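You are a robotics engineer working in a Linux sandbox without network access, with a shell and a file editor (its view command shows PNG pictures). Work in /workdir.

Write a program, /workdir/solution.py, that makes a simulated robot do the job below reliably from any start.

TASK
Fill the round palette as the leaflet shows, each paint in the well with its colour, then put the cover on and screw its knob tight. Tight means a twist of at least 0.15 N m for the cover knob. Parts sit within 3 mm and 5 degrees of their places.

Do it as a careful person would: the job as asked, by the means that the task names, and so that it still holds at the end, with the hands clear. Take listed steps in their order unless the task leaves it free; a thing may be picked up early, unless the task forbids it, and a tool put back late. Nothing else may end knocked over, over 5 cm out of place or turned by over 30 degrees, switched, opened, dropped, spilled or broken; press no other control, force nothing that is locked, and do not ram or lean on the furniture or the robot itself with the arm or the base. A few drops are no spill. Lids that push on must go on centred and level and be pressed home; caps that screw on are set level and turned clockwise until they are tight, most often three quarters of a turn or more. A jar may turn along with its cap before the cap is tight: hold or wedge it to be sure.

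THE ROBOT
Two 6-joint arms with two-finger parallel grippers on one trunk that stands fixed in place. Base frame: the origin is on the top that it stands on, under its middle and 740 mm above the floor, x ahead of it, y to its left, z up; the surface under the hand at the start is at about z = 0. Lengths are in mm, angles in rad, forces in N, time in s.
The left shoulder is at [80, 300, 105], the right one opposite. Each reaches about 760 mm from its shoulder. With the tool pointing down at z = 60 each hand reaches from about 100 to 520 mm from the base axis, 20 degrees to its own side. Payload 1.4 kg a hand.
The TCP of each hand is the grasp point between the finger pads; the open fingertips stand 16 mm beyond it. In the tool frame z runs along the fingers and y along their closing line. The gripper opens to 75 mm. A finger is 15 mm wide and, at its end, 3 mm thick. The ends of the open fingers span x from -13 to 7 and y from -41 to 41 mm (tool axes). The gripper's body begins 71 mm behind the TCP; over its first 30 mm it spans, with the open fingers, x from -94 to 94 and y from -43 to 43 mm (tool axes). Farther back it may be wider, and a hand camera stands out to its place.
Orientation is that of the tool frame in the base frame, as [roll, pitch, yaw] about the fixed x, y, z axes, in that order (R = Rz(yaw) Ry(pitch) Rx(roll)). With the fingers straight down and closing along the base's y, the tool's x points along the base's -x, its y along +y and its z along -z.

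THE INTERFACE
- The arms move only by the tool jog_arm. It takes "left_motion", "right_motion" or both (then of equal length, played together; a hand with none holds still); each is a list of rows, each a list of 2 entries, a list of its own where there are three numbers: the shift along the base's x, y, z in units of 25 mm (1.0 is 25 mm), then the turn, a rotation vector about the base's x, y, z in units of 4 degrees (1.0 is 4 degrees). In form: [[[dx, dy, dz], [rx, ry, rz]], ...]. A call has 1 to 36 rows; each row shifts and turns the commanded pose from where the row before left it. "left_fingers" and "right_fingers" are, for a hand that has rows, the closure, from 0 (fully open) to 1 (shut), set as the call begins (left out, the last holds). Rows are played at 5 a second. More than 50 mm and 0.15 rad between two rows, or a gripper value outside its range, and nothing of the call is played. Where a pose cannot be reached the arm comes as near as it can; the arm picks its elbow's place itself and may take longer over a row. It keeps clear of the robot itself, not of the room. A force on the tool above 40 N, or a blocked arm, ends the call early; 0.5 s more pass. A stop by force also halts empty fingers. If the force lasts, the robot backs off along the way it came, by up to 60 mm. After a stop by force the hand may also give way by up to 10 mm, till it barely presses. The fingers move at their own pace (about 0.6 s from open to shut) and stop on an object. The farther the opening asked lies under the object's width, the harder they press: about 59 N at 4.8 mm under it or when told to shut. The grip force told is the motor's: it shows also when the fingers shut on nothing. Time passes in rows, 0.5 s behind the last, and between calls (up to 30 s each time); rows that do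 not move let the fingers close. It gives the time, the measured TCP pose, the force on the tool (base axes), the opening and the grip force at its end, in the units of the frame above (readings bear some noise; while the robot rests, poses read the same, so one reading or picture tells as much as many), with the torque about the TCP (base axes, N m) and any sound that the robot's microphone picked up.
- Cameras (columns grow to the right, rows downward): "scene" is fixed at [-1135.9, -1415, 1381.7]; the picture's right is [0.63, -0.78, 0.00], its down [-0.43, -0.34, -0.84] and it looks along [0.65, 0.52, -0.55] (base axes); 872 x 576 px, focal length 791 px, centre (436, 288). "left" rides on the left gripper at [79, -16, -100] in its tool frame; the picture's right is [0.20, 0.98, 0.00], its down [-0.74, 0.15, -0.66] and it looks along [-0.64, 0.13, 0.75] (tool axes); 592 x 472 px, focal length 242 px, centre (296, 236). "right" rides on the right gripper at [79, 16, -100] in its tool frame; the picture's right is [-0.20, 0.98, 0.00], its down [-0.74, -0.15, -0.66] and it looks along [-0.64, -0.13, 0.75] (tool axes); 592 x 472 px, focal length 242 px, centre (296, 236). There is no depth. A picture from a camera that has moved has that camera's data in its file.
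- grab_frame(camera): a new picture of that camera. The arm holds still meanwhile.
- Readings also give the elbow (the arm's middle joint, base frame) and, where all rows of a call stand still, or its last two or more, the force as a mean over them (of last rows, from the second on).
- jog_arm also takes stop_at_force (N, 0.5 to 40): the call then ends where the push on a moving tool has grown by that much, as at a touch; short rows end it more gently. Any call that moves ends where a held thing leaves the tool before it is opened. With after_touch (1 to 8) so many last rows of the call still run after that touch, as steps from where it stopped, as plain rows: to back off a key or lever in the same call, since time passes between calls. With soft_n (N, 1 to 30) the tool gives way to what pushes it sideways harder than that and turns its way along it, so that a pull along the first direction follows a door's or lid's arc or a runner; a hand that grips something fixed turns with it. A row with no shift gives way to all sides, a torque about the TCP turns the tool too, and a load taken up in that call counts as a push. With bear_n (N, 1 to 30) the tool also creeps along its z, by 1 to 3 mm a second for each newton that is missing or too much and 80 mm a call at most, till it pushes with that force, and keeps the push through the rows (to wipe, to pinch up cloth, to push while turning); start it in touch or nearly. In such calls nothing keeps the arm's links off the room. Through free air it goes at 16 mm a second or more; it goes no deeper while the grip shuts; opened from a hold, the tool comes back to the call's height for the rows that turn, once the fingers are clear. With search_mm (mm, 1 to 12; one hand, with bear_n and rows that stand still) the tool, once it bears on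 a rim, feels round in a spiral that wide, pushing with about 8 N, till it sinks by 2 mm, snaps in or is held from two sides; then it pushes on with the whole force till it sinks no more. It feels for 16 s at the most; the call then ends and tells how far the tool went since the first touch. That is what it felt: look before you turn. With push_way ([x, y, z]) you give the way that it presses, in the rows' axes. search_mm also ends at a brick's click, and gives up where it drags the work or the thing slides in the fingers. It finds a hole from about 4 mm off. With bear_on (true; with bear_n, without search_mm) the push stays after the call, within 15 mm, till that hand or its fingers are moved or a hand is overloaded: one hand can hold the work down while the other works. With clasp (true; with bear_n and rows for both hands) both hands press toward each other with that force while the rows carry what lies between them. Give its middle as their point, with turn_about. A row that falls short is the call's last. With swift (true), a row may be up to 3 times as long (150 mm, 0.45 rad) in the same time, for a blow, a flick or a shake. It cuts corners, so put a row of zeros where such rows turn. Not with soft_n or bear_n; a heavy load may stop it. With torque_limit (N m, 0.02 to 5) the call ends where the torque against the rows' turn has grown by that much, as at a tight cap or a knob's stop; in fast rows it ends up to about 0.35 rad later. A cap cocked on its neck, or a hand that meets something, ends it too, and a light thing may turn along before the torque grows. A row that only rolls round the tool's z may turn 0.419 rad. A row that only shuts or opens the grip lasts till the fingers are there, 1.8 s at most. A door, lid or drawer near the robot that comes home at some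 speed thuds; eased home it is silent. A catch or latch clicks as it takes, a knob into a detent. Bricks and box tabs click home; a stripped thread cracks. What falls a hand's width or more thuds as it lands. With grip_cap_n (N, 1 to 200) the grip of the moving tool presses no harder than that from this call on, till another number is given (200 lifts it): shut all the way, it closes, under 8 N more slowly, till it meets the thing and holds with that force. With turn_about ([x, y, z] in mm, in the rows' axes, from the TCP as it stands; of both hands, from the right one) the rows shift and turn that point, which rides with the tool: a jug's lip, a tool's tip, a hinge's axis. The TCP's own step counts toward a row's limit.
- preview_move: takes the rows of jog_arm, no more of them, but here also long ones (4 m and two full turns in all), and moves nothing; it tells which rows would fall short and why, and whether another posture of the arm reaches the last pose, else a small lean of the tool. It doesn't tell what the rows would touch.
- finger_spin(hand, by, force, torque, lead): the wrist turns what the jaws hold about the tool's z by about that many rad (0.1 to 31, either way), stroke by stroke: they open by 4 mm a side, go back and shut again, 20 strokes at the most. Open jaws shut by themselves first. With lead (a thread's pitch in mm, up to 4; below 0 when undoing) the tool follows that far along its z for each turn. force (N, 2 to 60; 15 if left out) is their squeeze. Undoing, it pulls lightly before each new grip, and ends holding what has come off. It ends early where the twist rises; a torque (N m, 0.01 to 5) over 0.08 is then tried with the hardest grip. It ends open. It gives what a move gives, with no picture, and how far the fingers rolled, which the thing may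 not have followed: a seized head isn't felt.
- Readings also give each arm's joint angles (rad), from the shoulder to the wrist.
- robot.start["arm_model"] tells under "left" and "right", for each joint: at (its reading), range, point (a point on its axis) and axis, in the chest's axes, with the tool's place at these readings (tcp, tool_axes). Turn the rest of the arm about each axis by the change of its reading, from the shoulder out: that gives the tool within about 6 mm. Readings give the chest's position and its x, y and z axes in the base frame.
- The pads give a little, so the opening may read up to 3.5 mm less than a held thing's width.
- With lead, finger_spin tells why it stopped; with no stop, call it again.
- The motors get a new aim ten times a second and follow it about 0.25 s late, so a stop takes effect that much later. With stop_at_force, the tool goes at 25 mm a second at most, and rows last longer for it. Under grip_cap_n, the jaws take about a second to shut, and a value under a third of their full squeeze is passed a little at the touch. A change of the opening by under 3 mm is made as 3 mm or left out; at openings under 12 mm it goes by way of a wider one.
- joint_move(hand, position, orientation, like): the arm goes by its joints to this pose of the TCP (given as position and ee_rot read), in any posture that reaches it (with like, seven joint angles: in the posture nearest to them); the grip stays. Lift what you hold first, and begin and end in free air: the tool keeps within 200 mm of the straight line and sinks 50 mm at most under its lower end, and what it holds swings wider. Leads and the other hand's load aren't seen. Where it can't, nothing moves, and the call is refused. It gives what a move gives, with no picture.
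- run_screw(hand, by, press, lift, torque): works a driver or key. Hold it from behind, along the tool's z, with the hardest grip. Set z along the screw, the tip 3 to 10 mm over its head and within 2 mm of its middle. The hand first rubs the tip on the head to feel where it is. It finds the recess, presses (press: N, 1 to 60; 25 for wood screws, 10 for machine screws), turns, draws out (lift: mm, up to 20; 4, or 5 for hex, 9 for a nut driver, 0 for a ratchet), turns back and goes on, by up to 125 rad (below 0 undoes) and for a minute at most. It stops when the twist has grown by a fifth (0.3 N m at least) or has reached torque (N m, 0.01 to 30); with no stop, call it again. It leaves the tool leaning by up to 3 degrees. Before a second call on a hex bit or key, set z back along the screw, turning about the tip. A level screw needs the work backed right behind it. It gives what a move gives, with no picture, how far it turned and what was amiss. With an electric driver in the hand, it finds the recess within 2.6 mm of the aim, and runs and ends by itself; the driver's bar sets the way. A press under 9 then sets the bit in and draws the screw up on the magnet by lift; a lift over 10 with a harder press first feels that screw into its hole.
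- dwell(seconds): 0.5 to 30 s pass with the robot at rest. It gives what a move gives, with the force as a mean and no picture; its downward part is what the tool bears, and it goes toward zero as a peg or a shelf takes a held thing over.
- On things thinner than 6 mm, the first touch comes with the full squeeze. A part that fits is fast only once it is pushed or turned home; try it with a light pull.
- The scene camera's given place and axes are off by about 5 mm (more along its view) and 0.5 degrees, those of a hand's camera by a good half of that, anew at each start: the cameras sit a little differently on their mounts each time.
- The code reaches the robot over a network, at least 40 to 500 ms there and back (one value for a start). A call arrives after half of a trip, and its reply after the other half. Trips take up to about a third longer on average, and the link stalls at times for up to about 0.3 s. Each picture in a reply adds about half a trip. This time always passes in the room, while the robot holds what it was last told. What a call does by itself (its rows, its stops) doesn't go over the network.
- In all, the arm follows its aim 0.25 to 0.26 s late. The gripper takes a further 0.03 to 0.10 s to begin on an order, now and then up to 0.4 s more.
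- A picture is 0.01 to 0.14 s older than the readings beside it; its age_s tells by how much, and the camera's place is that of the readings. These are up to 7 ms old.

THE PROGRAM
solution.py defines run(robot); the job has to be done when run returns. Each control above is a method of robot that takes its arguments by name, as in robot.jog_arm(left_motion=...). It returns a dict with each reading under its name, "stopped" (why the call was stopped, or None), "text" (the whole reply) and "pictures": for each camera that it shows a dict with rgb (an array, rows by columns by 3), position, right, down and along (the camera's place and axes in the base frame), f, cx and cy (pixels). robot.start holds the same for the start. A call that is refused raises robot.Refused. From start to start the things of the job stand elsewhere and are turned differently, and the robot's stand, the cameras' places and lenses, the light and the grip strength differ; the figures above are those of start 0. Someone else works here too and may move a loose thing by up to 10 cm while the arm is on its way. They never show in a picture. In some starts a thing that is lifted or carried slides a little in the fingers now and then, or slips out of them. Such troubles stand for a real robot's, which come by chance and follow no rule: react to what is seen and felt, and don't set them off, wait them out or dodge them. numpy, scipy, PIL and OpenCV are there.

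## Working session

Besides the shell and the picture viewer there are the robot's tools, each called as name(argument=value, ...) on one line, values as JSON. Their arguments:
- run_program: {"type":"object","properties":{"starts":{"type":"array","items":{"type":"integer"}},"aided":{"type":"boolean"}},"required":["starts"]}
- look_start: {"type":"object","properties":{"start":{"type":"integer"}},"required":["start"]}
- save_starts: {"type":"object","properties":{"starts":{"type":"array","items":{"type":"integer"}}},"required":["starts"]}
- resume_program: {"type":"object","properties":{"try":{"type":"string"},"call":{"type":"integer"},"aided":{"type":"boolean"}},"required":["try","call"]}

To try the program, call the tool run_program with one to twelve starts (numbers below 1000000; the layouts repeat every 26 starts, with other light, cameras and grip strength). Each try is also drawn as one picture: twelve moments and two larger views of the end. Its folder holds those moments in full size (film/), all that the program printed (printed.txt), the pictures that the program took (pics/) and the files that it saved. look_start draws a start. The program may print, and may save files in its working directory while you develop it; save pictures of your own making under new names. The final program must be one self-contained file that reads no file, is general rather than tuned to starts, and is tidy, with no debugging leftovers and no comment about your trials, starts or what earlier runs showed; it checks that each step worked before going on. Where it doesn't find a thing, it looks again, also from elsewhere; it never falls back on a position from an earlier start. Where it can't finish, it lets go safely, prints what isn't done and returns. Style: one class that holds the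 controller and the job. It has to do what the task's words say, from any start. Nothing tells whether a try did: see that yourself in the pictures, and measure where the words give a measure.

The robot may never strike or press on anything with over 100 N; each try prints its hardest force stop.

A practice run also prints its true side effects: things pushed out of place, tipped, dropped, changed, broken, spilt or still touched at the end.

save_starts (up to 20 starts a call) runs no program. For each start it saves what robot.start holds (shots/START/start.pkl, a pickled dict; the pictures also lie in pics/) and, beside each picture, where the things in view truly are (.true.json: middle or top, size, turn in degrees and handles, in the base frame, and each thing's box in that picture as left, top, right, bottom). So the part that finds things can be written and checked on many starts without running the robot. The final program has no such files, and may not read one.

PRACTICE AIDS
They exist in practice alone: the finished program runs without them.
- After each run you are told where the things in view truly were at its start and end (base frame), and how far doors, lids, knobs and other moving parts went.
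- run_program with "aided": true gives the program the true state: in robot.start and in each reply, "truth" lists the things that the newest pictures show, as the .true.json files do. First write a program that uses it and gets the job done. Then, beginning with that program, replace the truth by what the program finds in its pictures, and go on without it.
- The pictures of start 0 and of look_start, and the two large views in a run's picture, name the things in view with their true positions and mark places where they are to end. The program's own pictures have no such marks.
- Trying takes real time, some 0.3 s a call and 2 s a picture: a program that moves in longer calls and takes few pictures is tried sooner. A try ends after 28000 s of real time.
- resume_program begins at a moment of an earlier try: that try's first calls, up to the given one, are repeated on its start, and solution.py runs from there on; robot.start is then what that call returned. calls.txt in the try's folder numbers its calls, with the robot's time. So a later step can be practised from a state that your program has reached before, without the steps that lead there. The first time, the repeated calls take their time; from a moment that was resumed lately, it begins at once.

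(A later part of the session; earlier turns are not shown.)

```bash
cd /workdir && cat src/a_head.py src/b_model.py
```

```text
"""Fill the colour-wheel palette, put its cover on and screw the knob tight.

Every part is found by fitting its outline to the pictures of the hand cameras.  A Kalman filter
over these fits calibrates both arms while they work.  The right hand does all the fitting and
aligns each part with its seat in one and the same picture; parts beyond its reach, or lying the
wrong way round for its wrist, are first set down on a free spot.  Lengths are in mm.
"""
import contextlib
import itertools
import re
from types import SimpleNamespace

import cv2
import numpy as np
from scipy.spatial.transform import Rotation

DEG = np.pi / 180
HANDS = ("left", "right")

# The parts, in the leaflet's order, with the bearing of their seats on the palette.
POTS = {"black": 60, "grey": 300, "brown": 180}
PANS = {"pink": 225, "red": 270, "orange": 315, "yellow": 0,
        "green": 45, "teal": 90, "blue": 135, "purple": 180}
PARTS = [*POTS, *PANS, "cover", "knob"]
THINGS = ["palette", *PARTS]

# Paints in a white-balanced picture: hue, its tolerance, least saturation, colour against white.
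PAINTS = {"pink": (330, 15, 0.22, (1.0, 0.54, 0.77)), "red": (0, 9, 0.35, (0.76, 0.24, 0.24)),
          "orange": (18, 8, 0.5, (0.94, 0.44, 0.22)), "yellow": (47, 8, 0.56, (0.95, 0.78, 0.17)),
          "green": (110, 28, 0.25, (0.31, 0.62, 0.25)), "teal": (183, 20, 0.28, (0.2, 0.67, 0.69)),
          "blue": (227, 19, 0.3, (0.25, 0.36, 0.74)), "purple": (272, 22, 0.25, (0.4, 0.24, 0.58))}

# The palette.
PALETTE_RADIUS, RIM_Z, FLOOR_Z, POST_Z = 113.0, 20.8, 12.0, 70.0
WELL_RADIUS, RING_RADIUS, DAB_RADII = 74.0, 28.54, (75.2, 100.65)

# The leaflet stands against the back wall and leans back from its front edge.
LEAFLET_WIDTH, LEAFLET_DEPTH, LEAFLET_LEAN = 420.0, 193.0, 35 * DEG

# Each kind of thing: height, width between the fingers, where it is gripped, radius of its footprint.
HEIGHT = {"pan": 20.0, "pot": 20.0, "cover": 37.0, "knob": 17.0}
WIDTH = {"pan": 38.8, "pot": 27.0, "cover": 30.0, "knob": 32.0, "palette": 8.0}
TIPS_ABOVE_FOOT = {"pan": 10.5, "pot": 10.5, "cover": 23.0, "knob": 5.0, "palette": 61.0}
RADIUS = {"pan": 41.0, "pot": 13.5, "cover": 111.0, "knob": 16.0, "palette": PALETTE_RADIUS}

# The round things as obstacles: the radius and the top of each of their discs.
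DISCS = {"pot": [(13.5, 20)], "knob": [(16, 17)], "cover": [(111, 19), (15, 37)],
         "palette": [(PALETTE_RADIUS, RIM_Z - 3), (9, POST_Z)]}

# How high the hand waits above a grip, and how much wider than the part it opens.
HOVER, SLACK = 36.0, 17.0

# The height of a part's foot where it enters its seat, and how far it then sinks.
MOUTH_Z = {"pan": RIM_Z, "pot": RIM_Z, "cover": POST_Z - 17, "knob": POST_Z}
SINK = {"pan": 9.0, "pot": 9.0, "cover": 9.0, "knob": 4.5}

# The knob's thread, and the twist in N m that it is given beyond the wrist's own friction.
PITCH, TWIST = 1.25, 0.3

# The arms: joint angles are counted from the posture with the upper arm up and the tool down.
UPPER_ARM, FOREARM, WRIST, SHOULDER = 264.0, np.array([245.0, 0, 60]), 74.0, 20.0
TCP_FROM_WRIST = np.array([44.0, 0, 166.3])
TOOL_DOWN = np.diag([-1.0, 1, -1, 1])
OPEN_WIDTH, TIP_Z = 75.0, 15.0
FRICTION_BAND = np.array([6, 12, 10, 9, 9, 7]) * 1e-3
JOINT_PLAY = np.array([1.4, 0.6, 0.35, 1.2, 0.5, 0.35]) * 1e-3
JOINT_DRIFT = np.array([0.14, 0.22, 0.16, 0.14, 0.28, 0.16]) * DEG
JOINT_LIMITS = np.array([[-2.5, -1.4, -1.4, -3.0, -1.4, -2.0], [2.5, 2.0, 1.44, -0.07, 1.4, 2.0]])
ARM_STATES = 16

# Balls that fill the right hand: place in the tool's frame, and radius.  Those of a finger move
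# out with it; the last one stands for the camera's line of sight.
FINGER_BALLS = np.array([[0, 1, -2, 10.5], [-35, 6, -26, 10.5], [-4, 12, -60, 17.5], [-77, 9, -64, 21.5]])
HAND_BALLS = np.array([[-43, 0, -72, 50], [82, 18, -118, 20], [40, 8, -35, 6]])

# Capsules of the robot's body as the right arm meets it: two ends, and radius.  They are the pole's
# foot, the pole, the feet of both arms, and the other arm at rest.
BODY = np.array([[-4, 0, 0, -4, 0, 31, 55], [38, 0, 0, -167, 0, 500, 25], [60, -370, 46, 60, -230, 46, 41],
                 [60, 370, 46, 60, 230, 46, 41], [80, 300, 105, 57, 300, 370, 60], [260, 330, 150, 300, 335, 330, 90]])

# Places to look from: hand, and the wrist's swing, radius, height, lean and roll.
LOOKOUTS = [
    ("right", 25, 300, 190, 0, 0), ("right", -25, 250, 190, 0, 0), ("right", 35, 250, 190, 0, -50),
    ("right", 35, 160, 190, 0, -100), ("right", -40, 200, 240, 15, -50), ("right", -10, 300, 240, 15, 0),
    ("right", 95, 160, 190, 0, 100), ("right", 5, 300, 240, 15, 100), ("right", -25, 300, 190, 15, 100),
    ("right", -100, 160, 240, 15, -50),
    ("left", 35, 250, 240, 15, 0), ("left", 35, 300, 240, 15, -100), ("left", 20, 300, 190, 0, 100),
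    ("left", 50, 250, 190, 15, 100), ("left", 80, 200, 240, 15, 50), ("left", 5, 300, 190, 0, -50),
    ("left", 35, 160, 190, 0, -100)]
REST = (-8, 240, 185, 0, 0)


def kind_of(name):
    return "pan" if name in PANS else "pot" if name in POTS else name


def title_of(name):
    return f"the {name} {kind_of(name)}" if kind_of(name) != name else f"the {name}"


def frame(position=(0, 0, 0), turn=(0, 0, 0)):
    """A 4 x 4 pose from a position and a rotation vector."""
    pose = np.eye(4)
    pose[:3, :3] = cv2.Rodrigues(np.array(turn, float))[0]
    pose[:3, 3] = position
    return pose


def upright(x, y, z=0.0, yaw=0.0):
    return frame((x, y, z), (0, 0, yaw))


def inverse(pose):
    return np.linalg.inv(pose)


def carry(pose, points):
    return np.asarray(points, float) @ pose[:3, :3].T + pose[:3, 3]


def nudged(pose, step):
    """The pose turned about its own origin by step[:3] and shifted by step[3:], in outer axes."""
    moved = frame(turn=step[:3]) @ pose
    moved[:3, 3] = pose[:3, 3] + step[3:]
    return moved


def raised(pose, height):
    return frame((0, 0, height)) @ pose


def backed(tool, height):
    """The tool drawn back along its fingers until it is so much higher."""
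    return tool @ frame((0, 0, height / tool[2, 2]))


def difference(pose, origin):
    """The step that nudges origin into pose."""
    turn = Rotation.from_matrix(pose[:3, :3] @ origin[:3, :3].T).as_rotvec()
    return np.r_[turn, pose[:3, 3] - origin[:3, 3]]


def yaw_of(pose):
    return np.arctan2(pose[1, 0] - pose[0, 1], pose[0, 0] + pose[1, 1])


def lean_of(pose):
    return np.arccos(np.clip(pose[2, 2], -1, 1))


def wrapped(angle):
    return (angle + np.pi) % (2 * np.pi) - np.pi


def length(vector):
    return np.linalg.norm(vector, axis=-1)


def unit(vector):
    return vector / np.maximum(length(vector), 1e-9)[..., None]


def spokes(count):
    """Level unit vectors, evenly spread."""
    angle = np.arange(count) * 2 * np.pi / count
    return np.stack([np.cos(angle), np.sin(angle), 0 * angle], 1)


def grid(reach, step):
    """Level offsets on a square grid."""
    ticks = np.arange(-reach, reach + 1e-6, step)
    return np.stack(np.broadcast_arrays(ticks[:, None], ticks, 0.0), -1).reshape(-1, 3)


def seat_of(name):
    """Where a part belongs, in the palette's frame."""
    if name in PANS:
        return upright(0, 0, FLOOR_Z, PANS[name] * DEG) @ upright(WELL_RADIUS, 0)
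    if name in POTS:
        return upright(0, 0, FLOOR_Z, POTS[name] * DEG) @ upright(RING_RADIUS, 0)
    return upright(0, 0, RIM_Z + (HEIGHT["cover"] if name == "knob" else 0))


# An outline is an array of edge samples.  Each has four vectors: its place, the edge's
# direction, the way to its brighter side, and the side from which it shows (zero: any side).

def line(start, end, count, bright, shows=(0, 0, 0)):
    start, end = np.array(start, float), np.array(end, float)
    places = start + (end - start) * np.linspace(0.1, 0.9, count)[:, None]
    return np.stack(np.broadcast_arrays(places, unit(end - start), bright, shows), 1)


def circle(centre, radius, count, bright, shows=0):
    out = spokes(count)
    return np.stack([centre + radius * out, np.cross([0, 0, 1], out), bright * out, shows * out], 1)


def placed(pose, outline):
    moved = outline @ pose[:3, :3].T
    moved[:, 0] += pose[:3, 3]
    return moved


def trapezoid(inset, z):
    """The corners of a pan, clockwise from above, drawn in by inset."""
    def corner(x, side):
        half = (WELL_RADIUS + x) * np.tan(np.pi / 8) - (2.45 + inset) / np.cos(np.pi / 8)
        return x, side * half, z
    x = WIDTH["pan"] / 2 - inset
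    return np.array([corner(x, 1), corner(x, -1), corner(-x, -1), corner(-x, 1)])


def polygon(corners, spacing, shows=0):
    """The sides of a level clockwise polygon that is darker than what surrounds it."""
    sides = []
    for start, end in zip(corners, np.roll(corners, -1, 0)):
        out = unit(np.cross([0, 0, 1], end - start))
        sides.append(line(start, end, round(length(end - start) / spacing), out, shows * out))
    return np.concatenate(sides)


def palette_outline():
    edges = [circle([0, 0, RIM_Z], PALETTE_RADIUS, 160, -1)]
    for name in PANS:
        well = seat_of(name)
        edges.append(placed(well, polygon(trapezoid(-0.58, RIM_Z - FLOOR_Z), 5)))
        edges.append(placed(well, line((-24.1, -20, RIM_Z - FLOOR_Z), (-24.1, 20, RIM_Z - FLOOR_Z),
                                       8, (1, 0, 0))))
    for name in POTS:
        centre = np.r_[seat_of(name)[:2, 3], RIM_Z]
        edges += [circle(centre, 14.08, 20, 1), circle(centre, 17.12, 20, -1)]
    return np.concatenate(edges)


def finger_outline(side):
    """The silhouette of the end of a wide open finger, in the tool's frame."""
    y = side * OPEN_WIDTH / 2
    return np.concatenate([
        line((7, y + side * 2.39, 13), (7, y + side * 5.24, -3), 10, (0, side, 0)),
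        line((-10.39, y, 9), (-28.38, y, -16), 10, (0, -side, 0)),
        line((6, y + side * 0.5, 14.66), (6, y + side * 2, 14.66), 3, (0, 0, 1))])


OUTLINES = {
    "fingers": np.concatenate([finger_outline(-1), finger_outline(1)]),
    "palette": palette_outline(),
    "pan": np.concatenate([polygon(trapezoid(1.96, 20), 2.5, 1), polygon(trapezoid(1.96, 18.5), 2.5, -1)]),
    "pot": circle([0, 0, 20], 11.94, 60, 1),
    "cover": np.concatenate([circle([0, 0, 37], 4.75, 30, 1), circle([0, 0, 37], 14.75, 40, 0, -1),
                             circle([0, 0, 17.2], 14.9, 40, 0, 1), circle([0, 0, 16.6], 110.7, 48, -1, -1)]),
    "knob": np.concatenate([circle([0, 0, 17], 4.2, 20, 1), circle([0, 0, 16.1], 15.7, 48, 1, -1),
                            circle([0, 0, 2.6], 15.6, 48, 1, 1)]),
}

# Between the fingers, the far side of a pot's paint is lost in the shade.
HELD_OUTLINES = {**OUTLINES, "pot": np.concatenate([
    circle([0, 0, 20], 11.94, 60, 1, 1), circle([0, 0, 20], 13.5, 40, 0, -1), circle([0, 0, 0], 13.5, 40, 0, 1)])}


def cylinder(radius, bottom, top):
    rim = radius * spokes(16)
    return np.concatenate([rim + [0, 0, bottom], rim + [0, 0, top]])


# Convex hulls of what hides other things.
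HULLS = {"pan": np.concatenate([trapezoid(0, 0), trapezoid(0, 20)]), "pot": cylinder(13.5, 0, 20),
         "cover": cylinder(15, 17, 37), "knob": cylinder(16, 0, 17), "palette": cylinder(4, 6, POST_Z)}

# Sections through a finger, from its tip to its root: z, the two ends in x, thickness.
FINGER = [(15, -6, 7, 2.5), (-4, -20, 8, 7), (-35, -42, 10, 21), (-58, -68, 12, 36), (-72, -94, 14, 40)]


def gripper_hulls(width):
    """Convex pieces of the gripper with its fingers width apart, in the tool's frame."""
    hulls = [np.array(list(itertools.product((-94, 2), (-50, 50), (-62, -100))), float)]
    for side in (-1, 1):
        rings = [[(x, side * (width / 2 + y), z) for x in (back, front) for y in (0, thick)]
                 for z, back, front, thick in FINGER]
        hulls += [np.array(low + high, float) for low, high in zip(rings, rings[1:])]
    return hulls


def gripper_points(width):
    """Points all over the gripper and its camera, in the tool's frame."""
    hulls = gripper_hulls(width)
    return np.concatenate([(hull[:, None] + hull)[np.triu_indices(len(hull))] / 2 for hull in hulls]
                          + [cylinder(34, -130, -90) + [75, 0, 0]])


OPEN_GRIPPER = gripper_points(60)


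def clearing_z(name):
    """How high a part's foot has to be to come over its seat."""
    return 43.0 if name in PANS else POST_Z + 10


def width_of(name, hold):
    """How far a thing keeps the fingers apart, given their pose in its frame or the reverse."""
    skew = abs(hold[1, 1]) if name in PANS else 0
    return (WIDTH[kind_of(name)] + 25 * skew) / np.sqrt(1 - skew ** 2)


def opening_for(name, hold):
    return min(width_of(name, hold) + SLACK, OPEN_WIDTH)


def hold_of(name, turn, tilt=0.0, sway=0.0):
    """The tool's pose in the frame of a thing that it grips."""
    low = (tilt or sway) and name not in ("cover", "palette")
    tips = 7.5 if low else TIPS_ABOVE_FOOT[kind_of(name)]
    return (upright(0, 0, tips, turn) @ TOOL_DOWN @ frame(turn=(sway, 0, 0)) @ frame(turn=(0, tilt, 0))
            @ frame((0, 0, -TIP_Z)))


PAN_SIDES = polygon(trapezoid(0, 0), 40)


def gap_to(name, pose, points):
    """How far points lie from a thing at pose."""
    local = carry(inverse(pose), points)
    if name in PANS:
        outside = (local @ PAN_SIDES[:, 2].T - (PAN_SIDES[:, 0] * PAN_SIDES[:, 2]).sum(1)).max(-1)
        layers = [(outside, HEIGHT["pan"])]
    else:
        layers = [(length(local[..., :2]) - radius, top) for radius, top in DISCS[kind_of(name)]]
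    return np.min([np.hypot(outside.clip(0), (local[..., 2] - top).clip(0)) for outside, top in layers], 0)


def project(view, points):
    """Pixels of points in the base frame; those behind the camera land outside the picture."""
    local = (points - view.pose[:3, 3]) @ view.pose[:3, :3]
    return view.focal * local[..., :2] / np.maximum(local[..., 2:], 5.0) + view.centre


def cast(view, pixels, z):
    """Where the rays through these pixels meet the level z."""
    flat = (np.asarray(pixels, float) - view.centre) / view.focal
    rays = np.concatenate([flat, np.ones_like(flat[..., :1])], -1) @ view.pose[:3, :3].T
    return view.pose[:3, 3] + rays * (z - view.pose[2, 3]) / np.minimum(rays[..., 2:], -0.05)


def sample(image, pixels):
    """Nearest values of an image at pixels; zero outside it."""
    column, row = np.moveaxis(np.floor(np.clip(pixels, -1, 9999)).astype(int), -1, 0)
    inside = (column >= 0) & (row >= 0) & (column < image.shape[1]) & (row < image.shape[0])
    values = image[np.where(inside, row, 0), np.where(inside, column, 0)]
    values[~inside] = 0
    return values


def paint_mask(hsv, colour):
    hue, tolerance, saturation, _ = PAINTS[colour]
    off = np.abs((hsv[..., 0] - hue + 180) % 360 - 180)
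    return (off < tolerance) & (hsv[..., 1] > saturation) & (hsv[..., 2] > 25)


def wood_mask(hsv):
    return (np.abs(hsv[..., 0] - 37) < 12) & (np.abs(hsv[..., 1] - 0.37) < 0.2) & (hsv[..., 2] > 25)


TABLE = (grid(500, 5) + [300, -100, 0]).reshape(201, 201, 3)


class Failure(Exception):
    """A step did not work out."""


class OutOfReach(Failure):
    """An arm can't get to where it has to."""


class PaletteJob:
    """The controller of both arms, and the job that they do."""

    def __init__(self, robot):
        self.robot = robot
        self.readings = robot.start
        self.arms = {hand: self.new_arm(hand) for hand in HANDS}
        self.state = np.zeros(2 * ARM_STATES + 3 * len(THINGS))
        self.covariance = np.eye(len(self.state))
        self.known = {}         # name: its last seen pose in the base frame
        self.seated = []        # the parts that are in their seats
        self.bare = np.zeros(TABLE.shape[:2], np.float32)   # over TABLE: above 0 wood, below 0 hidden
        self.leaflet = None     # the middle of its front edge
        self.tried = []         # the tool poses at which gripping or setting down came to nothing
        self.lost = set()       # the parts that have left the fingers and may lie on something
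        self.working = None     # the hand that the other one has made way for
        for hand in HANDS:
            self.arms[hand].aim = self.arms[hand].looked_from = self.read_joints(hand)
            self.init_calibration(hand)

    def due(self):
        """The part whose turn it is."""
        return next((name for name in PARTS if name not in self.seated), None)

    def take_as_seated(self, name):
        self.seated.append(name)
        self.known.pop(name, None)
        self.lost.discard(name)

    def take_as_lost(self, name):
        self.known.pop(name, None)
        self.lost.add(name)

    # ------------------------------------------------------------ kinematics and calibration

    def new_arm(self, hand):
        picture = self.readings["pictures"][hand]
        camera = frame(picture["position"])
        camera[:3, :3] = Rotation.from_matrix(
            np.stack([picture[axis] for axis in ("right", "down", "along")], 1)).as_matrix()
        foot = self.readings["arm_model"][hand]["point"][0]
        first = ARM_STATES * HANDS.index(hand)
        return SimpleNamespace(
            base=np.array([foot[0], foot[1], 0]) + self.readings["chest position"],
            mount=inverse(self.read_tool(hand)) @ camera, states=slice(first, first + ARM_STATES),
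            aim=None, looked_from=None, held=None, grip=None, greys=[], levels=[])

    def read_tool(self, hand):
        turn = Rotation.from_euler("xyz", self.readings[hand + "_ee_rot"]).as_rotvec()
        return frame(self.readings[hand + "_position"], turn)

    def read_joints(self, hand):
        q = self.readings[hand + "_joint angles"]
        side = 1 if hand == "right" else -1
        joints = np.array([side * q[0], q[1], q[3] - np.pi / 2, q[4] - np.pi / 2,
                           side * (np.pi / 2 - q[5]), -side * q[6]])
        from_pose = self.solve(hand, self.read_tool(hand))
        if from_pose is None or np.abs(from_pose - joints).max() > 0.01:
            return joints
        return (joints + from_pose) / 2

    def chain(self, hand, joints):
        """The nominal tool pose at these joint angles, and a point and the axis of each joint."""
        offsets = [self.arms[hand].base, (SHOULDER, 0, 0), (0, 0, UPPER_ARM), FOREARM,
                   (0, 0, -WRIST), (0, 0, 0)]
        pose, points, axes = np.eye(4), [], []
        for offset, index, angle in zip(offsets, (2, 1, 1, 1, 0, 2), joints):
            pose = pose @ frame(offset, np.eye(3)[index] * angle)
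            points.append(pose[:3, 3])
            axes.append(pose[:3, index])
        return pose @ TOOL_DOWN @ frame(TCP_FROM_WRIST), np.array(points), np.array(axes)

    def posture_of(self, hand, tool):
        """The swing, radius and height of the wrist, and its pitch, sway and roll."""
        wrist = carry(tool, -TCP_FROM_WRIST) - self.arms[hand].base
        swing = np.arctan2(wrist[1], wrist[0])
        turn = upright(0, 0, 0, -swing) @ tool @ TOOL_DOWN
        return np.array([swing, length(wrist[:2]), wrist[2], np.arctan2(turn[0, 2], turn[2, 2]),
                         -np.arcsin(turn[1, 2]), np.arctan2(turn[1, 0], turn[1, 1])])

    def tool_of(self, hand, posture):
        swing, radius, height, pitch, sway, roll = posture
        return (upright(*self.arms[hand].base, swing) @ frame((radius, 0, height), (0, pitch, 0))
                @ frame(turn=(sway, 0, 0)) @ upright(0, 0, 0, roll) @ TOOL_DOWN @ frame(TCP_FROM_WRIST))

    def solve(self, hand, tool):
        """The nominal joint angles for a tool pose, or None if it is too far away."""
        swing, radius, height, pitch, sway, roll = self.posture_of(hand, tool)
        x, z = radius - SHOULDER + WRIST * np.sin(pitch), height + WRIST * np.cos(pitch)
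        span, forearm = np.hypot(x, z), length(FOREARM)
        if not 60 < span < UPPER_ARM + forearm - 1:
            return None
        shoulder = np.arctan2(x, z) - np.arccos(
            (UPPER_ARM ** 2 + span ** 2 - forearm ** 2) / (2 * UPPER_ARM * span))
        elbow = np.arccos((span ** 2 - UPPER_ARM ** 2 - forearm ** 2) / (2 * UPPER_ARM * forearm))
        elbow -= np.arctan2(FOREARM[0], FOREARM[2])
        return np.array([swing, shoulder, elbow, pitch - shoulder - elbow, sway, roll])

    def loads(self, hand, joints):
        """Roughly, the torque of the arm's own weight on each joint, in N m."""
        tool, points, axes = self.chain(hand, joints)
        centres = np.array([points[1:3].mean(0), points[2:4].mean(0), points[4] + 50 * tool[:3, 2]])
        weights = np.array([0.012, 0.010, 0.013])
        beyond = np.arange(6)[:, None] <= [1, 2, 5]
        torques = np.cross(centres - points[:, None], [0, 0, -1.0]) * (weights * beyond)[..., None]
        return (torques.sum(1) * axes).sum(1)

    def joint_errors(self, hand, joints):
        """How far the true joint angles lie from those read: offsets, and sag under load."""
        values = self.state[self.arms[hand].states]
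        return values[:6] + np.r_[0, values[6:10], 0] * self.loads(hand, joints)

    def true_pose(self, hand, joints):
        """Where the tool truly is at these joint readings, as far as the calibration tells."""
        return self.chain(hand, joints + self.joint_errors(hand, joints))[0]

    def tool_pose(self, hand):
        return self.true_pose(hand, self.read_joints(hand))

    def joints_for(self, hand, tool, margin=0.0):
        """The joint readings at which the tool truly has this pose; None if it is out of reach."""
        joints = self.solve(hand, tool)
        if joints is None:
            return None
        joints = joints - self.joint_errors(hand, joints)
        inside = (joints > JOINT_LIMITS[0] + margin) & (joints < JOINT_LIMITS[1] - margin)
        return joints if inside.all() else None

    def mount_of(self, hand):
        arm = self.arms[hand]
        return nudged(arm.mount, self.state[arm.states][10:])

    def sensitivity(self, hand, joints, point):
        """How a thing seen at point turns and shifts with each of the arm's calibration values."""
        tool, points, axes = self.chain(hand, joints)
        camera = (tool @ self.arms[hand].mount)[:3, 3]
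        by_joint = np.hstack([axes, np.cross(axes, point - points)])
        by_sag = (by_joint * self.loads(hand, joints)[:, None])[1:5]
        own = tool[:3, :3].T
        return np.vstack([by_joint, by_sag, np.hstack([own, np.cross(own, point - camera)]),
                          np.hstack([0 * own, own])]).T

    def init_calibration(self, hand):
        """The joints may read some degrees wrong, but so that the TCP is only some mm off."""
        states = self.arms[hand].states
        self.state[states][6:10] = [0.0008, 0.002, 0.009, 0.009]
        spread = np.r_[np.array([1, 1.5, 2, 3.5, 2, 3.5]) * DEG, 0.0008, 0.002, 0.004, 0.006,
                       [0.2 * DEG] * 3, [3.0] * 3]
        self.covariance[states, states] = np.diag(spread ** 2)
        joints = self.read_joints(hand)
        rows = np.zeros((3, len(self.state)))
        rows[:, states.start:states.start + 6] = self.sensitivity(
            hand, joints, self.read_tool(hand)[:3, 3])[3:, :6]
        self.learn(rows, np.zeros(3), np.eye(3) * 4.0 ** 2)

    def drift(self, hand, way):
        """The errors of the joints wander as the arm moves; way is in rad."""
        offsets = self.arms[hand].states.start + np.arange(6)
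        self.covariance[offsets, offsets] += JOINT_DRIFT ** 2 * way

    def learn(self, rows, residual, noise):
        """One Kalman update."""
        spread = rows @ self.covariance @ rows.T + noise
        gain = np.linalg.solve(spread, rows @ self.covariance).T
        self.state += gain @ residual
        self.covariance -= gain @ spread @ gain.T
        self.covariance = (self.covariance + self.covariance.T) / 2

    @staticmethod
    def states_of(name):
        first = 2 * ARM_STATES + 3 * THINGS.index(name)
        return slice(first, first + 3)

    def reset_place(self, name, pose):
        """Take a thing to lie roughly at pose, wherever it was before."""
        states = self.states_of(name)
        self.state[states] = [yaw_of(pose), pose[0, 3], pose[1, 3]]
        self.covariance[states, :] = self.covariance[:, states] = 0
        self.covariance[states, states] = np.diag([0.5, 30.0, 30.0]) ** 2

    def absorb(self, view, name, fit):
        """Learn from the sight of a thing.  Gives its pose, or None if it isn't flat on the table."""
        states, arm = self.states_of(name), self.arms[view.hand]
        by_arm = self.sensitivity(view.hand, view.joints, fit.pose[:3, 3])
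        rows = np.zeros((6, len(self.state)))
        rows[:, arm.states] = -by_arm
        rows[2:5, states] = np.eye(3)
        play = by_arm[:, :6] * JOINT_PLAY
        noise = fit.covariance + play @ play.T
        self.covariance[states, states] += np.diag([0.001, 0.1, 0.1]) ** 2
        for doubt in range(name not in self.known, 3 if name == "palette" else 2):
            if doubt:
                self.reset_place(name, fit.pose)
            if doubt == 2:
                self.drift(view.hand, 10)
            yaw, x, y = self.state[states]
            if kind_of(name) not in ("pan", "palette"):
                yaw = yaw_of(fit.pose)
            residual = difference(fit.pose, upright(x, y, 0, yaw))
            pull = np.linalg.solve(rows @ self.covariance @ rows.T + noise, residual)
            if residual @ pull < 30:
                self.learn(rows, residual, noise)
                before = view.pose
                self.pose_view(view)
                return view.pose @ inverse(before) @ nudged(fit.pose, -fit.covariance @ pull)
        return fit.pose if abs(fit.pose[2, 3]) < 5 and lean_of(fit.pose) < 4 * DEG else None
```

```bash
cd /workdir && cat src/c_see.py
```

```text
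    # ------------------------------------------------------------ seeing

    def look(self, hand):
        """A new picture of a hand's camera, ready for fitting."""
        return self.new_view(hand, self.robot.grab_frame(camera=hand)["pictures"][hand])

    def new_view(self, hand, picture):
        rgb = np.asarray(picture["rgb"], np.float32)
        view = SimpleNamespace(
            hand=hand, joints=self.read_joints(hand), focal=picture["f"], channels={},
            centre=np.array([picture["cx"], picture["cy"]]), width=self.readings[hand + "_grip_width"])
        self.pose_view(view)
        view.clear = self.unhidden(view, np.ones(rgb.shape[:2], np.uint8),
                                   [carry(view.tool, hull) for hull in gripper_hulls(view.width)])
        arm = self.arms[hand]
        self.drift(hand, length(view.joints - arm.looked_from))
        arm.looked_from = view.joints
        body = [(x, y, z) for x, z in ((-14, -105), (-14, -115), (-6, -80)) for y in range(-15, 16)]
        pixels = np.minimum(project(view, carry(view.tool, body)), np.array(rgb.shape[1::-1]) - 6)
        arm.greys.append(sample(cv2.blur(rgb, (9, 9)), pixels).mean(0))
        arm.levels.append(np.median(rgb[view.clear > 0, 1]))
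        grey = np.sum(arm.greys, 0)
        view.rgb = rgb * (grey[1] / grey * 100 / np.median(arm.levels)).astype(np.float32)
        view.hsv = cv2.cvtColor(cv2.GaussianBlur(view.rgb, (0, 0), 1.0), cv2.COLOR_RGB2HSV)
        return view

    def pose_view(self, view):
        view.tool = self.true_pose(view.hand, view.joints)
        view.pose = view.tool @ self.mount_of(view.hand)

    @staticmethod
    def unhidden(view, clear, hulls):
        """A copy of the mask clear without what lies behind these hulls, or at the border."""
        clear = clear.copy()
        for hull in hulls:
            if ((hull - view.pose[:3, 3]) @ view.pose[:3, 2]).min() > 5:
                corners = cv2.convexHull(np.round(project(view, hull)).astype(np.int32))
                cv2.fillConvexPoly(clear, corners, 0)
                cv2.polylines(clear, [corners], True, 0, 5)
        cv2.rectangle(clear, (0, 0), (clear.shape[1] - 1, clear.shape[0] - 1), 0, 7)
        return clear

    @staticmethod
    def channel(view, name):
        """The grey picture in which a thing's outline shows best, and its blurred gradient."""
        key = name if name in (*PANS, "paints") else "dark" if name in ("knob", "fingers") else "white"
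        if key not in view.channels:
            if key in PANS:
                tint = np.array(PAINTS[key][3], np.float32)
                image = view.rgb @ unit(tint.mean() - tint).astype(np.float32)
            elif key == "paints":
                image = -100 * np.ptp(view.rgb, axis=2) / (view.rgb.max(2) + 20)
            else:
                image = 2 * view.rgb.mean(2) if key == "dark" else view.rgb[..., 1:].mean(2)
            soft = cv2.GaussianBlur(image, (0, 0), 1.1)
            gradient = np.stack(np.gradient(soft)[::-1], -1)
            view.channels[key] = cv2.GaussianBlur(image, (0, 0), 0.6), gradient
        return view.channels[key]

    def edge_pixels(self, view, name, edges, shifts=np.zeros(3)):
        """Pixels of placed edges, their normals towards the bright side, and which of them show."""
        places = edges[:, 0] + shifts
        pixels = project(view, places)
        along = unit(project(view, places + 0.2 * edges[:, 1]) - pixels)
        normals = np.stack([-along[..., 1], along[..., 0]], -1)
        bright = project(view, places + 0.2 * edges[:, 2]) - pixels
        bright += 1e-6 * sample(self.channel(view, name)[1], pixels)
        normals *= np.sign((bright * normals).sum(-1, keepdims=True))
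        return pixels, normals, ((view.pose[:3, 3] - places) * edges[:, 3]).sum(-1) >= 0

    def match(self, view, name, outline, pose, shifts, clear):
        """For each shift of pose, how well the outline lies on edges of the picture (0 to 1)."""
        edges = placed(pose, outline[::1 + len(outline) // 70])
        pixels, normals, shows = self.edge_pixels(view, name, edges, shifts[:, None])
        shows &= sample(clear, pixels) > 0
        gradient = sample(self.channel(view, name)[1], pixels)
        strength = (gradient * normals).sum(-1) / (length(gradient) + 2.0)
        return (strength * shows).sum(1) / (shows.sum(1) + 0.15 * len(edges))

    def best_match(self, view, name, outline, poses, shifts, clear):
        scores = np.array([self.match(view, name, outline, pose, shifts, clear) for pose in poses])
        which, shift = np.unravel_index(scores.argmax(), scores.shape)
        return frame(shifts[shift]) @ poses[which]

    @staticmethod
    def find_edges(image, pixels, normals, reach, least):
        """How far along each normal the steepest rise lies, and whether it is at least so steep."""
        steps = np.arange(-reach - 1, reach + 1.01, 0.25)
        spots = pixels[:, None] + normals[:, None] * steps[:, None] - 0.5
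        along = (normals[:, ::-1] * [-1, 1])[:, None]
        profile = sum(cv2.remap(image, (spots + side * along).astype(np.float32), None, cv2.INTER_CUBIC,
                                borderMode=cv2.BORDER_REPLICATE) for side in (-1, 0, 1)) / 3
        rise = profile[:, 4:] - profile[:, :-4]
        peak = rise[:, 1:-1].argmax(1) + 1
        before, top, after = (rise[np.arange(len(peak)), peak + i] for i in (-1, 0, 1))
        offsets = steps[peak + 2] + 0.125 * np.clip(
            (before - after) / np.minimum(before - 2 * top + after, -1e-6), -2, 2)
        return offsets, (top > least) & (np.abs(offsets) < reach)

    def fit(self, view, name, outline, pose, prior, clear, reaches=(4, 3, 2, 1.5, 1.5)):
        """Fit an outline to the picture, starting from pose.  prior is a pose and its covariance."""
        image, stiffness = self.channel(view, name)[0], np.linalg.inv(prior[1])
        for reach in reaches:
            edges = placed(pose, outline)
            pixels, normals, shows = self.edge_pixels(view, name, edges)
            used = shows & (sample(clear, pixels) > 0)
            if used.sum() < 12:
                return None
            places, pixels, normals = edges[used, 0], pixels[used], normals[used]
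            offsets, sharp = self.find_edges(image, pixels, normals, reach,
                                             0.8 + 0.02 * sample(view.hsv[..., 2], pixels))
            by_shift = np.stack([((project(view, places + 0.05 * axis) - pixels) * normals).sum(1)
                                 for axis in np.eye(3)], 1) / 0.05
            rows = np.hstack([np.cross(places - pose[:3, 3], by_shift), by_shift])
            step, errors = np.zeros(6), offsets
            for scale in np.array([0.7, 0.4, 0.25, 0.25]) * reach:
                weights = sharp / (1 + (errors / scale) ** 2) ** 2 / 0.4 ** 2
                information = rows.T @ (rows * weights[:, None]) + stiffness
                step = np.linalg.solve(information, rows.T @ (weights * offsets)
                                       + stiffness @ difference(prior[0], pose))
                errors = offsets - rows @ step
            pose = nudged(pose, step)
        quality = (sharp & (np.abs(errors) < 0.47 * reach)).mean()
        if name == "palette":
            tilt = scale = 0.001
        else:
            tilt, scale = 0.006, max(0.006, 0.2 / length(pixels.std(0)), 0.1 * (0.85 - quality))
        ray = np.r_[0, 0, 0, pose[:3, 3] - view.pose[:3, 3]] * scale
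        bias = np.outer(ray, ray) + np.diag([tilt, tilt, 0.001, 0.1, 0.1, 0.1]) ** 2
        return SimpleNamespace(pose=pose, covariance=2 * np.linalg.inv(information) + bias,
                               count=used.sum(), shown=used.sum() / shows.sum(), quality=quality)

    def table_prior(self, view, pose):
        """What is known beforehand of a thing that stands level near pose."""
        states = self.arms[view.hand].states
        by_arm = self.sensitivity(view.hand, view.joints, pose[:3, 3])
        doubt = by_arm @ self.covariance[states, states] @ by_arm.T
        return pose, 2 * doubt + np.diag([0.025, 0.025, 0.3, 10, 10, 2.5]) ** 2

    def see_fingers(self, view):
        """Learn from the sight of the wide open fingers how the camera sits on the hand."""
        outline, everywhere = OUTLINES["fingers"], np.ones_like(view.clear)
        shifts = np.concatenate([grid(8, 1) + [0, 0, depth] for depth in (-4, 0, 4)]) @ view.pose[:3, :3].T
        guess = self.best_match(view, "fingers", outline, [view.tool], shifts, everywhere)
        prior = view.tool, np.diag([0.002] * 3 + [4] * 3) ** 2
        fit = self.fit(view, "fingers", outline, guess, prior, everywhere, (3, 2, 1.5))
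        if fit and fit.quality > 0.8:
            states = self.arms[view.hand].states
            rows = np.zeros((3, len(self.state)))
            rows[:, states.start + 10:states.stop] = -self.sensitivity(
                view.hand, view.joints, view.tool[:3, 3])[3:, 10:]
            self.learn(rows, (fit.pose - view.tool)[:3, 3], fit.covariance[3:, 3:] + np.eye(3) * 0.3 ** 2)

    def palette_mask(self, view, palette, names):
        """Where the palette is hidden neither by the named parts nor by the hand and its load."""
        arm = self.arms[view.hand]
        hulls = [carry(palette, HULLS["palette"])]
        hulls += [carry(palette @ seat_of(name), HULLS[kind_of(name)]) for name in names]
        if arm.held:
            hulls.append(carry(view.tool @ arm.grip, HULLS[kind_of(arm.held)]))
        return self.unhidden(view, view.clear, hulls)

    def palette_guess(self, view):
        """The palette's pose from its dabs of colour, or None."""
        dabs, pixels, spots = [], [], []
        for colour, bearing in PANS.items():
            _, _, stats, centres = cv2.connectedComponentsWithStats(
                paint_mask(view.hsv, colour).astype(np.uint8) & view.clear)
            for size, pixel in zip(stats[1:, 4], centres[1:] + 0.5):
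                spot, right, below = cast(view, pixel + [[0, 0], [1, 0], [0, 1]], RIM_Z)
                area = size * length(np.cross(right - spot, below - spot))
                if size < 8 or area < 30 or area > (2500 if colour in self.seated else 550):
                    continue
                radius, z = (DAB_RADII[1], RIM_Z) if area < 130 else (DAB_RADII[0], FLOOR_Z)
                if area >= 130 and colour in self.seated:
                    z += HEIGHT["pan"]
                dabs.append([radius * np.cos(bearing * DEG), radius * np.sin(bearing * DEG), z])
                pixels.append(pixel)
                spots.append(cast(view, pixel, z))
        dabs, pixels, spots = np.array(dabs), np.array(pixels), np.array(spots)
        pose, agreed = None, np.zeros(len(dabs), bool)
        for i, j in itertools.combinations(range(len(dabs)), 2):
            model, seen = (dabs[i] - dabs[j])[:2], (spots[i] - spots[j])[:2]
            if length(model) > 50 and abs(length(seen) / length(model) - 1) < 0.12:
                turn = upright(0, 0, 0, np.arctan2(seen[1], seen[0]) - np.arctan2(model[1], model[0]))
                guess = frame((spots[i] - carry(turn, dabs[i])) * [1, 1, 0]) @ turn
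                near = length(carry(guess, dabs) - spots) < 9
                if near.sum() > max(agreed.sum(), 3):
                    pose, agreed = guess, near
        if pose is None:
            return None
        start, doubt = self.table_prior(view, pose)
        for scale in (8, 4, 2, 1.5, 1.5):
            now = project(view, carry(pose, dabs[agreed]))
            rows = np.stack([(project(view, carry(nudged(pose, 1e-3 * axis), dabs[agreed])) - now).ravel()
                             for axis in np.eye(6)], 1) / 1e-3
            errors = pixels[agreed] - now
            weights = np.repeat(1 / (1 + (length(errors) / scale) ** 2), 2)
            stiffness = np.linalg.inv(doubt)
            pose = nudged(pose, np.linalg.solve(
                rows.T @ (rows * weights[:, None]) + stiffness,
                rows.T @ (weights * errors.ravel()) + stiffness @ difference(start, pose)))
        return pose

    def fit_bare_palette(self, view, guess):
        """Fit the palette by its own edges alone."""
        outline, clear = OUTLINES["palette"], self.palette_mask(view, guess, self.seated)
        start = self.best_match(view, "palette", outline, [guess], grid(4.5, 1.5), clear)
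        prior = self.table_prior(view, upright(*start[:2, 3], 0, yaw_of(start)))
        fit = self.fit(view, "palette", outline, start, prior, clear)
        return fit if fit and fit.count > 60 and fit.quality > 0.55 else None

    def fit_full_palette(self, view, guess):
        """Fit the palette by the pans in it, which have some play, and then by what shows of its edges."""
        paints = [placed(seat_of(name), OUTLINES["pan"][::3]) for name in self.seated if name in PANS]
        if len(paints) < 4:
            return None
        outline = np.concatenate(paints)
        clear = self.palette_mask(view, guess, [name for name in self.seated if name in ("cover", "knob")])
        start = self.best_match(view, "paints", outline, [guess], grid(7.5, 1.5), clear)
        prior = self.table_prior(view, upright(*start[:2, 3], 0, yaw_of(start)))
        rough = self.fit(view, "paints", outline, start, prior, clear, (12, 9, 6, 4, 3))
        if not rough or rough.count < 60 or rough.quality < 0.7:
            return None
        prior = rough.pose, rough.covariance + np.diag([0.003, 0.003, 0.005, 0.5, 0.5, 0.5]) ** 2
        clear = self.palette_mask(view, rough.pose, self.seated)
        fit = self.fit(view, "palette", OUTLINES["palette"], rough.pose, prior, clear, (3, 2, 1.5, 1.5))
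        return fit if fit and fit.quality > 0.55 else None

    def see_palette(self, view):
        """The palette's pose in this view, or None."""
        guesses = [guess for guess in (self.palette_guess(view), self.known.get("palette")) if guess is not None]
        fit = next(filter(None, (self.fit_full_palette(view, guess) for guess in guesses)), None)
        fit = fit or max(filter(None, (self.fit_bare_palette(view, guess) for guess in guesses)),
                         key=lambda found: found.quality, default=None)
        if not fit:
            return None
        pose = self.absorb(view, "palette", fit)
        if pose is not None:
            yaw, x, y = self.state[self.states_of("palette")]
            self.known["palette"] = upright(x, y, 0, yaw)
        self.last_fit = fit
        return pose

    def guesses(self, view, name, z=0.0):
        """Upright poses at the level z at which the picture may show a part, the likeliest first."""
        kind, top = kind_of(name), z + HEIGHT[kind_of(name)]
        outline, found = OUTLINES[kind], []
        if kind == "pan":
            _, _, stats, centres = cv2.connectedComponentsWithStats(
                paint_mask(view.hsv, name).astype(np.uint8) & view.clear)
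            for size, pixel in zip(stats[1:, 4], centres[1:] + 0.5):
                spot, right, below = cast(view, pixel + [[0, 0], [1, 0], [0, 1]], top)
                area = size * length(np.cross(right - spot, below - spot))
                if size > 100 and 600 < area < 3200 and length(spot - view.pose[:3, 3]) < 430:
                    poses = [upright(*spot[:2], z, yaw) for yaw in np.arange(0, 360, 6) * DEG]
                    found.append(self.best_match(view, name, outline, poses,
                                                 grid(6 if area > 1400 else 12, 2), view.clear))
            return found
        shifts = grid(330, 1) + view.tool[:3, 3] * [1, 1, 0]
        pixels = project(view, shifts + [0, 0, top])
        hsv, shown = sample(view.hsv, pixels), sample(view.clear, pixels) > 0
        wood = wood_mask(hsv) & shown
        around = cv2.blur(np.float32(wood).reshape(661, 661), (61, 61)).ravel()
        dark = hsv[:, 2] < {"pot": 150, "cover": 85, "knob": 60}[kind]
        shifts = shifts[dark & shown & ~wood & (self.gaps(name, shifts) < 15 if z else around > 0.25)] + [0, 0, z]
        middle = outline[length(outline[:, 0]) < 50]
        scores = self.match(view, name, middle[::3], np.eye(4), shifts, view.clear)
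        while len(found) < 8 and len(scores) and scores.max() > 0.2:
            best = shifts[scores.argmax()]
            found.append(frame(best))
            scores[length(shifts - best) < 12] = 0
        return found

    def looks_like(self, view, name, pose):
        """Whether the colours at this pose are those of the named part."""
        kind = kind_of(name)

        def colours(points, image=view.hsv):
            pixels = project(view, carry(pose, points + [0, 0, HEIGHT[kind]]))
            return sample(image, pixels[sample(view.clear, pixels) > 0])

        inside = colours(np.concatenate([radius * spokes(16) for radius in (6.5, 8, 9.5)]))
        if len(inside) < 10:
            return False
        _, saturation, value = np.median(inside, 0)
        if kind == "pan":
            return paint_mask(colours(grid(14, 2)), name).mean() > 0.4
        if kind == "knob":
            return value < 75 and saturation < 0.3
        if kind == "cover":
            return value > 50 and saturation < 0.2 and colours(spokes(8) * 2)[:, 2].sum() < 8 * 0.7 * value
        return self.paint_in_pot(view, pose) == name

    @staticmethod
    def paint_in_pot(view, pose):
        """The paint in a pot at this pose, told by its shade against the white rim beside it; or None."""
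        out = spokes(32)
        pixels = np.float32([project(view, carry(pose, radius * out + [0, 0, HEIGHT["pot"]]))
                             for radius in (9.5, 12.75, 16)])
        shown = sample(view.clear, pixels).all(0)
        far = (out @ carry(inverse(pose), view.pose[:3, 3]) < 0)[shown]
        paint, rim, outside = cv2.remap(view.rgb, pixels - 0.5, None, cv2.INTER_LINEAR)[:, shown] + 1
        if shown.sum() < 8 or (rim[far, 2] > 1.15 * outside[far, 2]).sum() < 0.5 * far.sum():
            return None
        shade, redness = np.median(paint[:, 1] / rim[:, 1]), np.median(1 - paint[:, 2] / paint[:, 0])
        if shade > 0.8:
            return None
        return "brown" if redness > 0.2 else "black" if shade < 0.42 else "grey"

    def on_wood(self, view, name, pose):
        """Whether there is bare table round a part, as there is not round its print on the leaflet."""
        reach = 41 if name in PANS else 16
        pixels = project(view, carry(pose, np.concatenate([(reach + gap) * spokes(32) for gap in (8, 22)])))
        hsv = sample(view.hsv, pixels[sample(view.clear, pixels) > 0])
        return wood_mask(hsv).sum() > 0.35 * len(hsv) + 2

    def see_part(self, view, name, search=True, trusted=False):
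        """The pose of a part that stands on the table, or None.

        Without search, it is only looked for near its known place; if trusted, it is taken to be
        the same part there even though its colours are lost in the hand's shade."""
        outline = OUTLINES[kind_of(name)]

        def starts():
            if name in self.known and self.known[name][2, 3] == 0:
                yield self.best_match(view, name, outline, [self.known[name]], grid(14, 1), view.clear)
            if search:
                yield from self.guesses(view, name)

        for guess in starts():
            fit = self.fit(view, name, outline, guess, self.table_prior(view, guess), view.clear)
            if not fit or fit.shown < 0.55:
                continue
            off = length((fit.pose - self.known[name])[:2, 3]) if name in self.known else np.inf
            sight = (view.pose - fit.pose)[:3, 3]
            if fit.quality < (0.5 if name == "knob" and length(sight) < 200 and off < 30 else 0.7):
                continue
            if not (trusted and off < 8 or self.looks_like(view, name, fit.pose)):
                continue
            plain = fit.quality > (0.88 if name in POTS else 0.78) and self.on_wood(view, name, fit.pose)
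            steep = unit(sight)[2] > 0.47 or length(sight) < 170
            pose = self.absorb(view, name, fit) if steep and (off < 30 or plain) else None
            if pose is not None:
                self.known[name] = upright(*pose[:2, 3], 0, yaw_of(pose))
                self.last_fit = fit
                return pose
        return self.see_stray(view, name, trusted) if name in self.lost else None

    def see_stray(self, view, name, trusted):
        """The pose of a part that has fallen onto something and lies there, perhaps askew; or None."""
        outline, top, camera = OUTLINES[kind_of(name)], HEIGHT[kind_of(name)], view.pose[:3, 3]
        leans = np.vstack([np.zeros(3), *(spokes(8) * angle * DEG for angle in (12, 24))])
        highest = 50 if name == "knob" else 60

        def starts():
            if name in self.known:
                yield self.best_match(view, name, outline, [self.known[name]], grid(10, 1), view.clear), 0.06, 2
            for guess in self.guesses(view, name, RIM_Z):
                middle = carry(guess, [0, 0, top])
                ray = (middle - camera) / (middle - camera)[2]
                poses = [frame(middle + rise * ray, lean) @ upright(0, 0, -top, yaw_of(guess))
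                         for rise in range(-16, 25, 8) for lean in leans]
                yield self.best_match(view, name, outline, poses, grid(4.5, 1.5), view.clear), 0.15, 6

        for guess, turn, rise in starts():
            prior = guess, np.diag([turn, turn, 0.3, 10, 10, rise]) ** 2
            fit = self.fit(view, name, outline, guess, prior, view.clear, (6, 4, 3, 2, 1.5, 1.5))
            if not fit or fit.shown < 0.55 or fit.quality < 0.75 or not 1 < fit.pose[2, 3] < highest:
                continue
            same = trusted and name in self.known and length((fit.pose - self.known[name])[:3, 3]) < 8
            if self.gaps(name, fit.pose[:3, 3] * [1, 1, 0]) < RADIUS[kind_of(name)] and (
                    same or self.looks_like(view, name, fit.pose) and not self.hides_ring(view, fit.pose, top)):
                self.last_fit = fit
                self.known[name] = fit.pose
                return fit.pose
        return None

    def hides_ring(self, view, pose, top):
        """Whether what seems a part's top is rather one of the palette's rings, or a pot in it."""
        if "palette" not in self.known:
            return False
        rings = [carry(self.known["palette"] @ seat_of(pot), [0, 0, HEIGHT["pot"] if pot in self.seated else 9])
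                 for pot in POTS]
        return length(project(view, np.array(rings)) - project(view, carry(pose, [0, 0, top]))).min() < 6

    def see_leaflet(self, view):
        """Add to the map of the bare table, and place the leaflet in the gap that it leaves there."""
        pixels = project(view, TABLE)
        weights = sample(view.clear, pixels) * unit(view.pose[:3, 3] - TABLE)[..., 2] ** 4
        self.bare += weights * np.where(wood_mask(sample(view.hsv, pixels)), 3, -1)
        x, y = np.abs(np.mgrid[-10:11, -50:51] * 5.0 - [[[22.5]], [[0]]])
        inside = (x < 25) & (y < LEAFLET_WIDTH / 2)
        pattern = np.where(inside, -1.0, x < 50) * np.where(y > LEAFLET_WIDTH / 2 - 40, 3, 1)
        scores = cv2.filter2D(np.tanh(self.bare * 50), -1, pattern, borderType=cv2.BORDER_CONSTANT)
        scores[TABLE[..., 0] < 300] = 0
        self.leaflet = TABLE.reshape(-1, 3)[scores.argmax()] - [8, 0, 0] if scores.max() > 600 else None

    def see_all(self, view, sought=()):
        """Bring the known places up to date, and search the whole picture for the things sought.

        Gives the poses of the loose parts as this view shows them."""
        palette, due = self.see_palette(view), self.due()
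        if palette is not None and due in self.lost and self.is_seated(view, due, palette):
            self.take_as_seated(due)
        loads = [arm.held for arm in self.arms.values()]
        seen = {name: self.see_part(view, name, name in sought or name in PANS)
                for name in PARTS if name not in self.seated and name not in loads}
        self.see_leaflet(view)
        return seen

    def see_load(self, view):
        """Find how the held part lies in the fingers.  Tells whether it was seen there."""
        arm = self.arms[view.hand]
        name, outline, expected = arm.held, HELD_OUTLINES[kind_of(arm.held)], view.tool @ arm.grip
        axes, clear = np.kron(np.eye(2), view.tool[:3, :3]), view.clear
        if name in POTS and expected[2, 3] < POST_Z - 30 and "palette" in self.known:
            post = cylinder(5, expected[2, 3] + HEIGHT["pot"], POST_Z)
            clear = self.unhidden(view, clear, [carry(self.known["palette"], post)])

        def fitted(guess, spread):
            prior = expected, axes @ np.diag(spread) ** 2 @ axes.T
            return self.fit(view, name, outline, guess, prior, clear, (2.5, 2, 1.5, 1.5))

        fit = fitted(expected, [0.005, 0.004, 0.03, 1.5, 0.7, 0.1])
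        quality = fit.quality if fit and length((fit.pose - expected)[:3, 3]) < 1.8 else 0
        if quality < 0.55:
            turns = itertools.product((-10, -5, 0, 5, 10) if name in PANS else (0,), range(-40, 41, 5))
            poses = [view.tool @ frame((0, 0, 8), np.array([sway, tilt, 0]) * DEG) @ frame((0, 0, -8)) @ arm.grip
                     for sway, tilt in turns]
            shifts = grid(12, 1)[:, [0, 2, 1]] @ view.tool[:3, :3].T
            slid = fitted(self.best_match(view, name, outline, poses, shifts, clear),
                          [0.05, 0.1, 0.03, 4, 0.7, 3])
            if slid and slid.quality > max(quality + 0.2, 0.6):
                fit = slid
                self.slid = True
        self.last_fit = fit
        if not fit or fit.quality < 0.4:
            return False
        arm.grip = inverse(view.tool) @ fit.pose
        return True

    def is_seated(self, view, name, palette):
        """Whether a part sits in its seat, level and right down; the knob, whether it is on the post."""
        if length((view.pose - palette)[:3, 3]) > 330:
            return False
        if name == "knob":
            return self.see_knob(view, palette, POST_Z - 8) is not None
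        seat = palette @ seat_of(name)
        prior = seat, np.diag([0.03, 0.03, 0.03, 1.5, 1.5, 1.5]) ** 2
        clear = self.palette_mask(view, palette, []) if name in POTS else view.clear
        fit = self.fit(view, name, OUTLINES[kind_of(name)], seat, prior, clear)
        self.last_fit = fit
        if not fit or fit.quality < (0.5 if name == "cover" else 0.7):
            return False
        error, ray = difference(fit.pose, seat), unit(view.pose[:3, 3] - seat[:3, 3])
        self.last_error = error
        return length(np.cross(error[3:], ray)) < 2.2 and -7 < error[3:] @ ray < 4 and length(error[:2]) < 3 * DEG

    def see_knob(self, view, palette, z):
        """How high the knob's foot is on the post, looking near z; None if it isn't there."""
        outline, shifts = OUTLINES["knob"], np.outer(np.arange(-6, 6, 0.5), [0, 0, 1])
        guess = self.best_match(view, "knob", outline, [raised(palette, z)], shifts, view.clear)
        prior = guess, np.diag([0.003, 0.003, 0.01, 0.2, 0.2, 3]) ** 2
        fit = self.fit(view, "knob", outline, guess, prior, view.clear)
        self.last_fit = fit
        return (inverse(palette) @ fit.pose)[2, 3] if fit and fit.quality > 0.45 else None
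```

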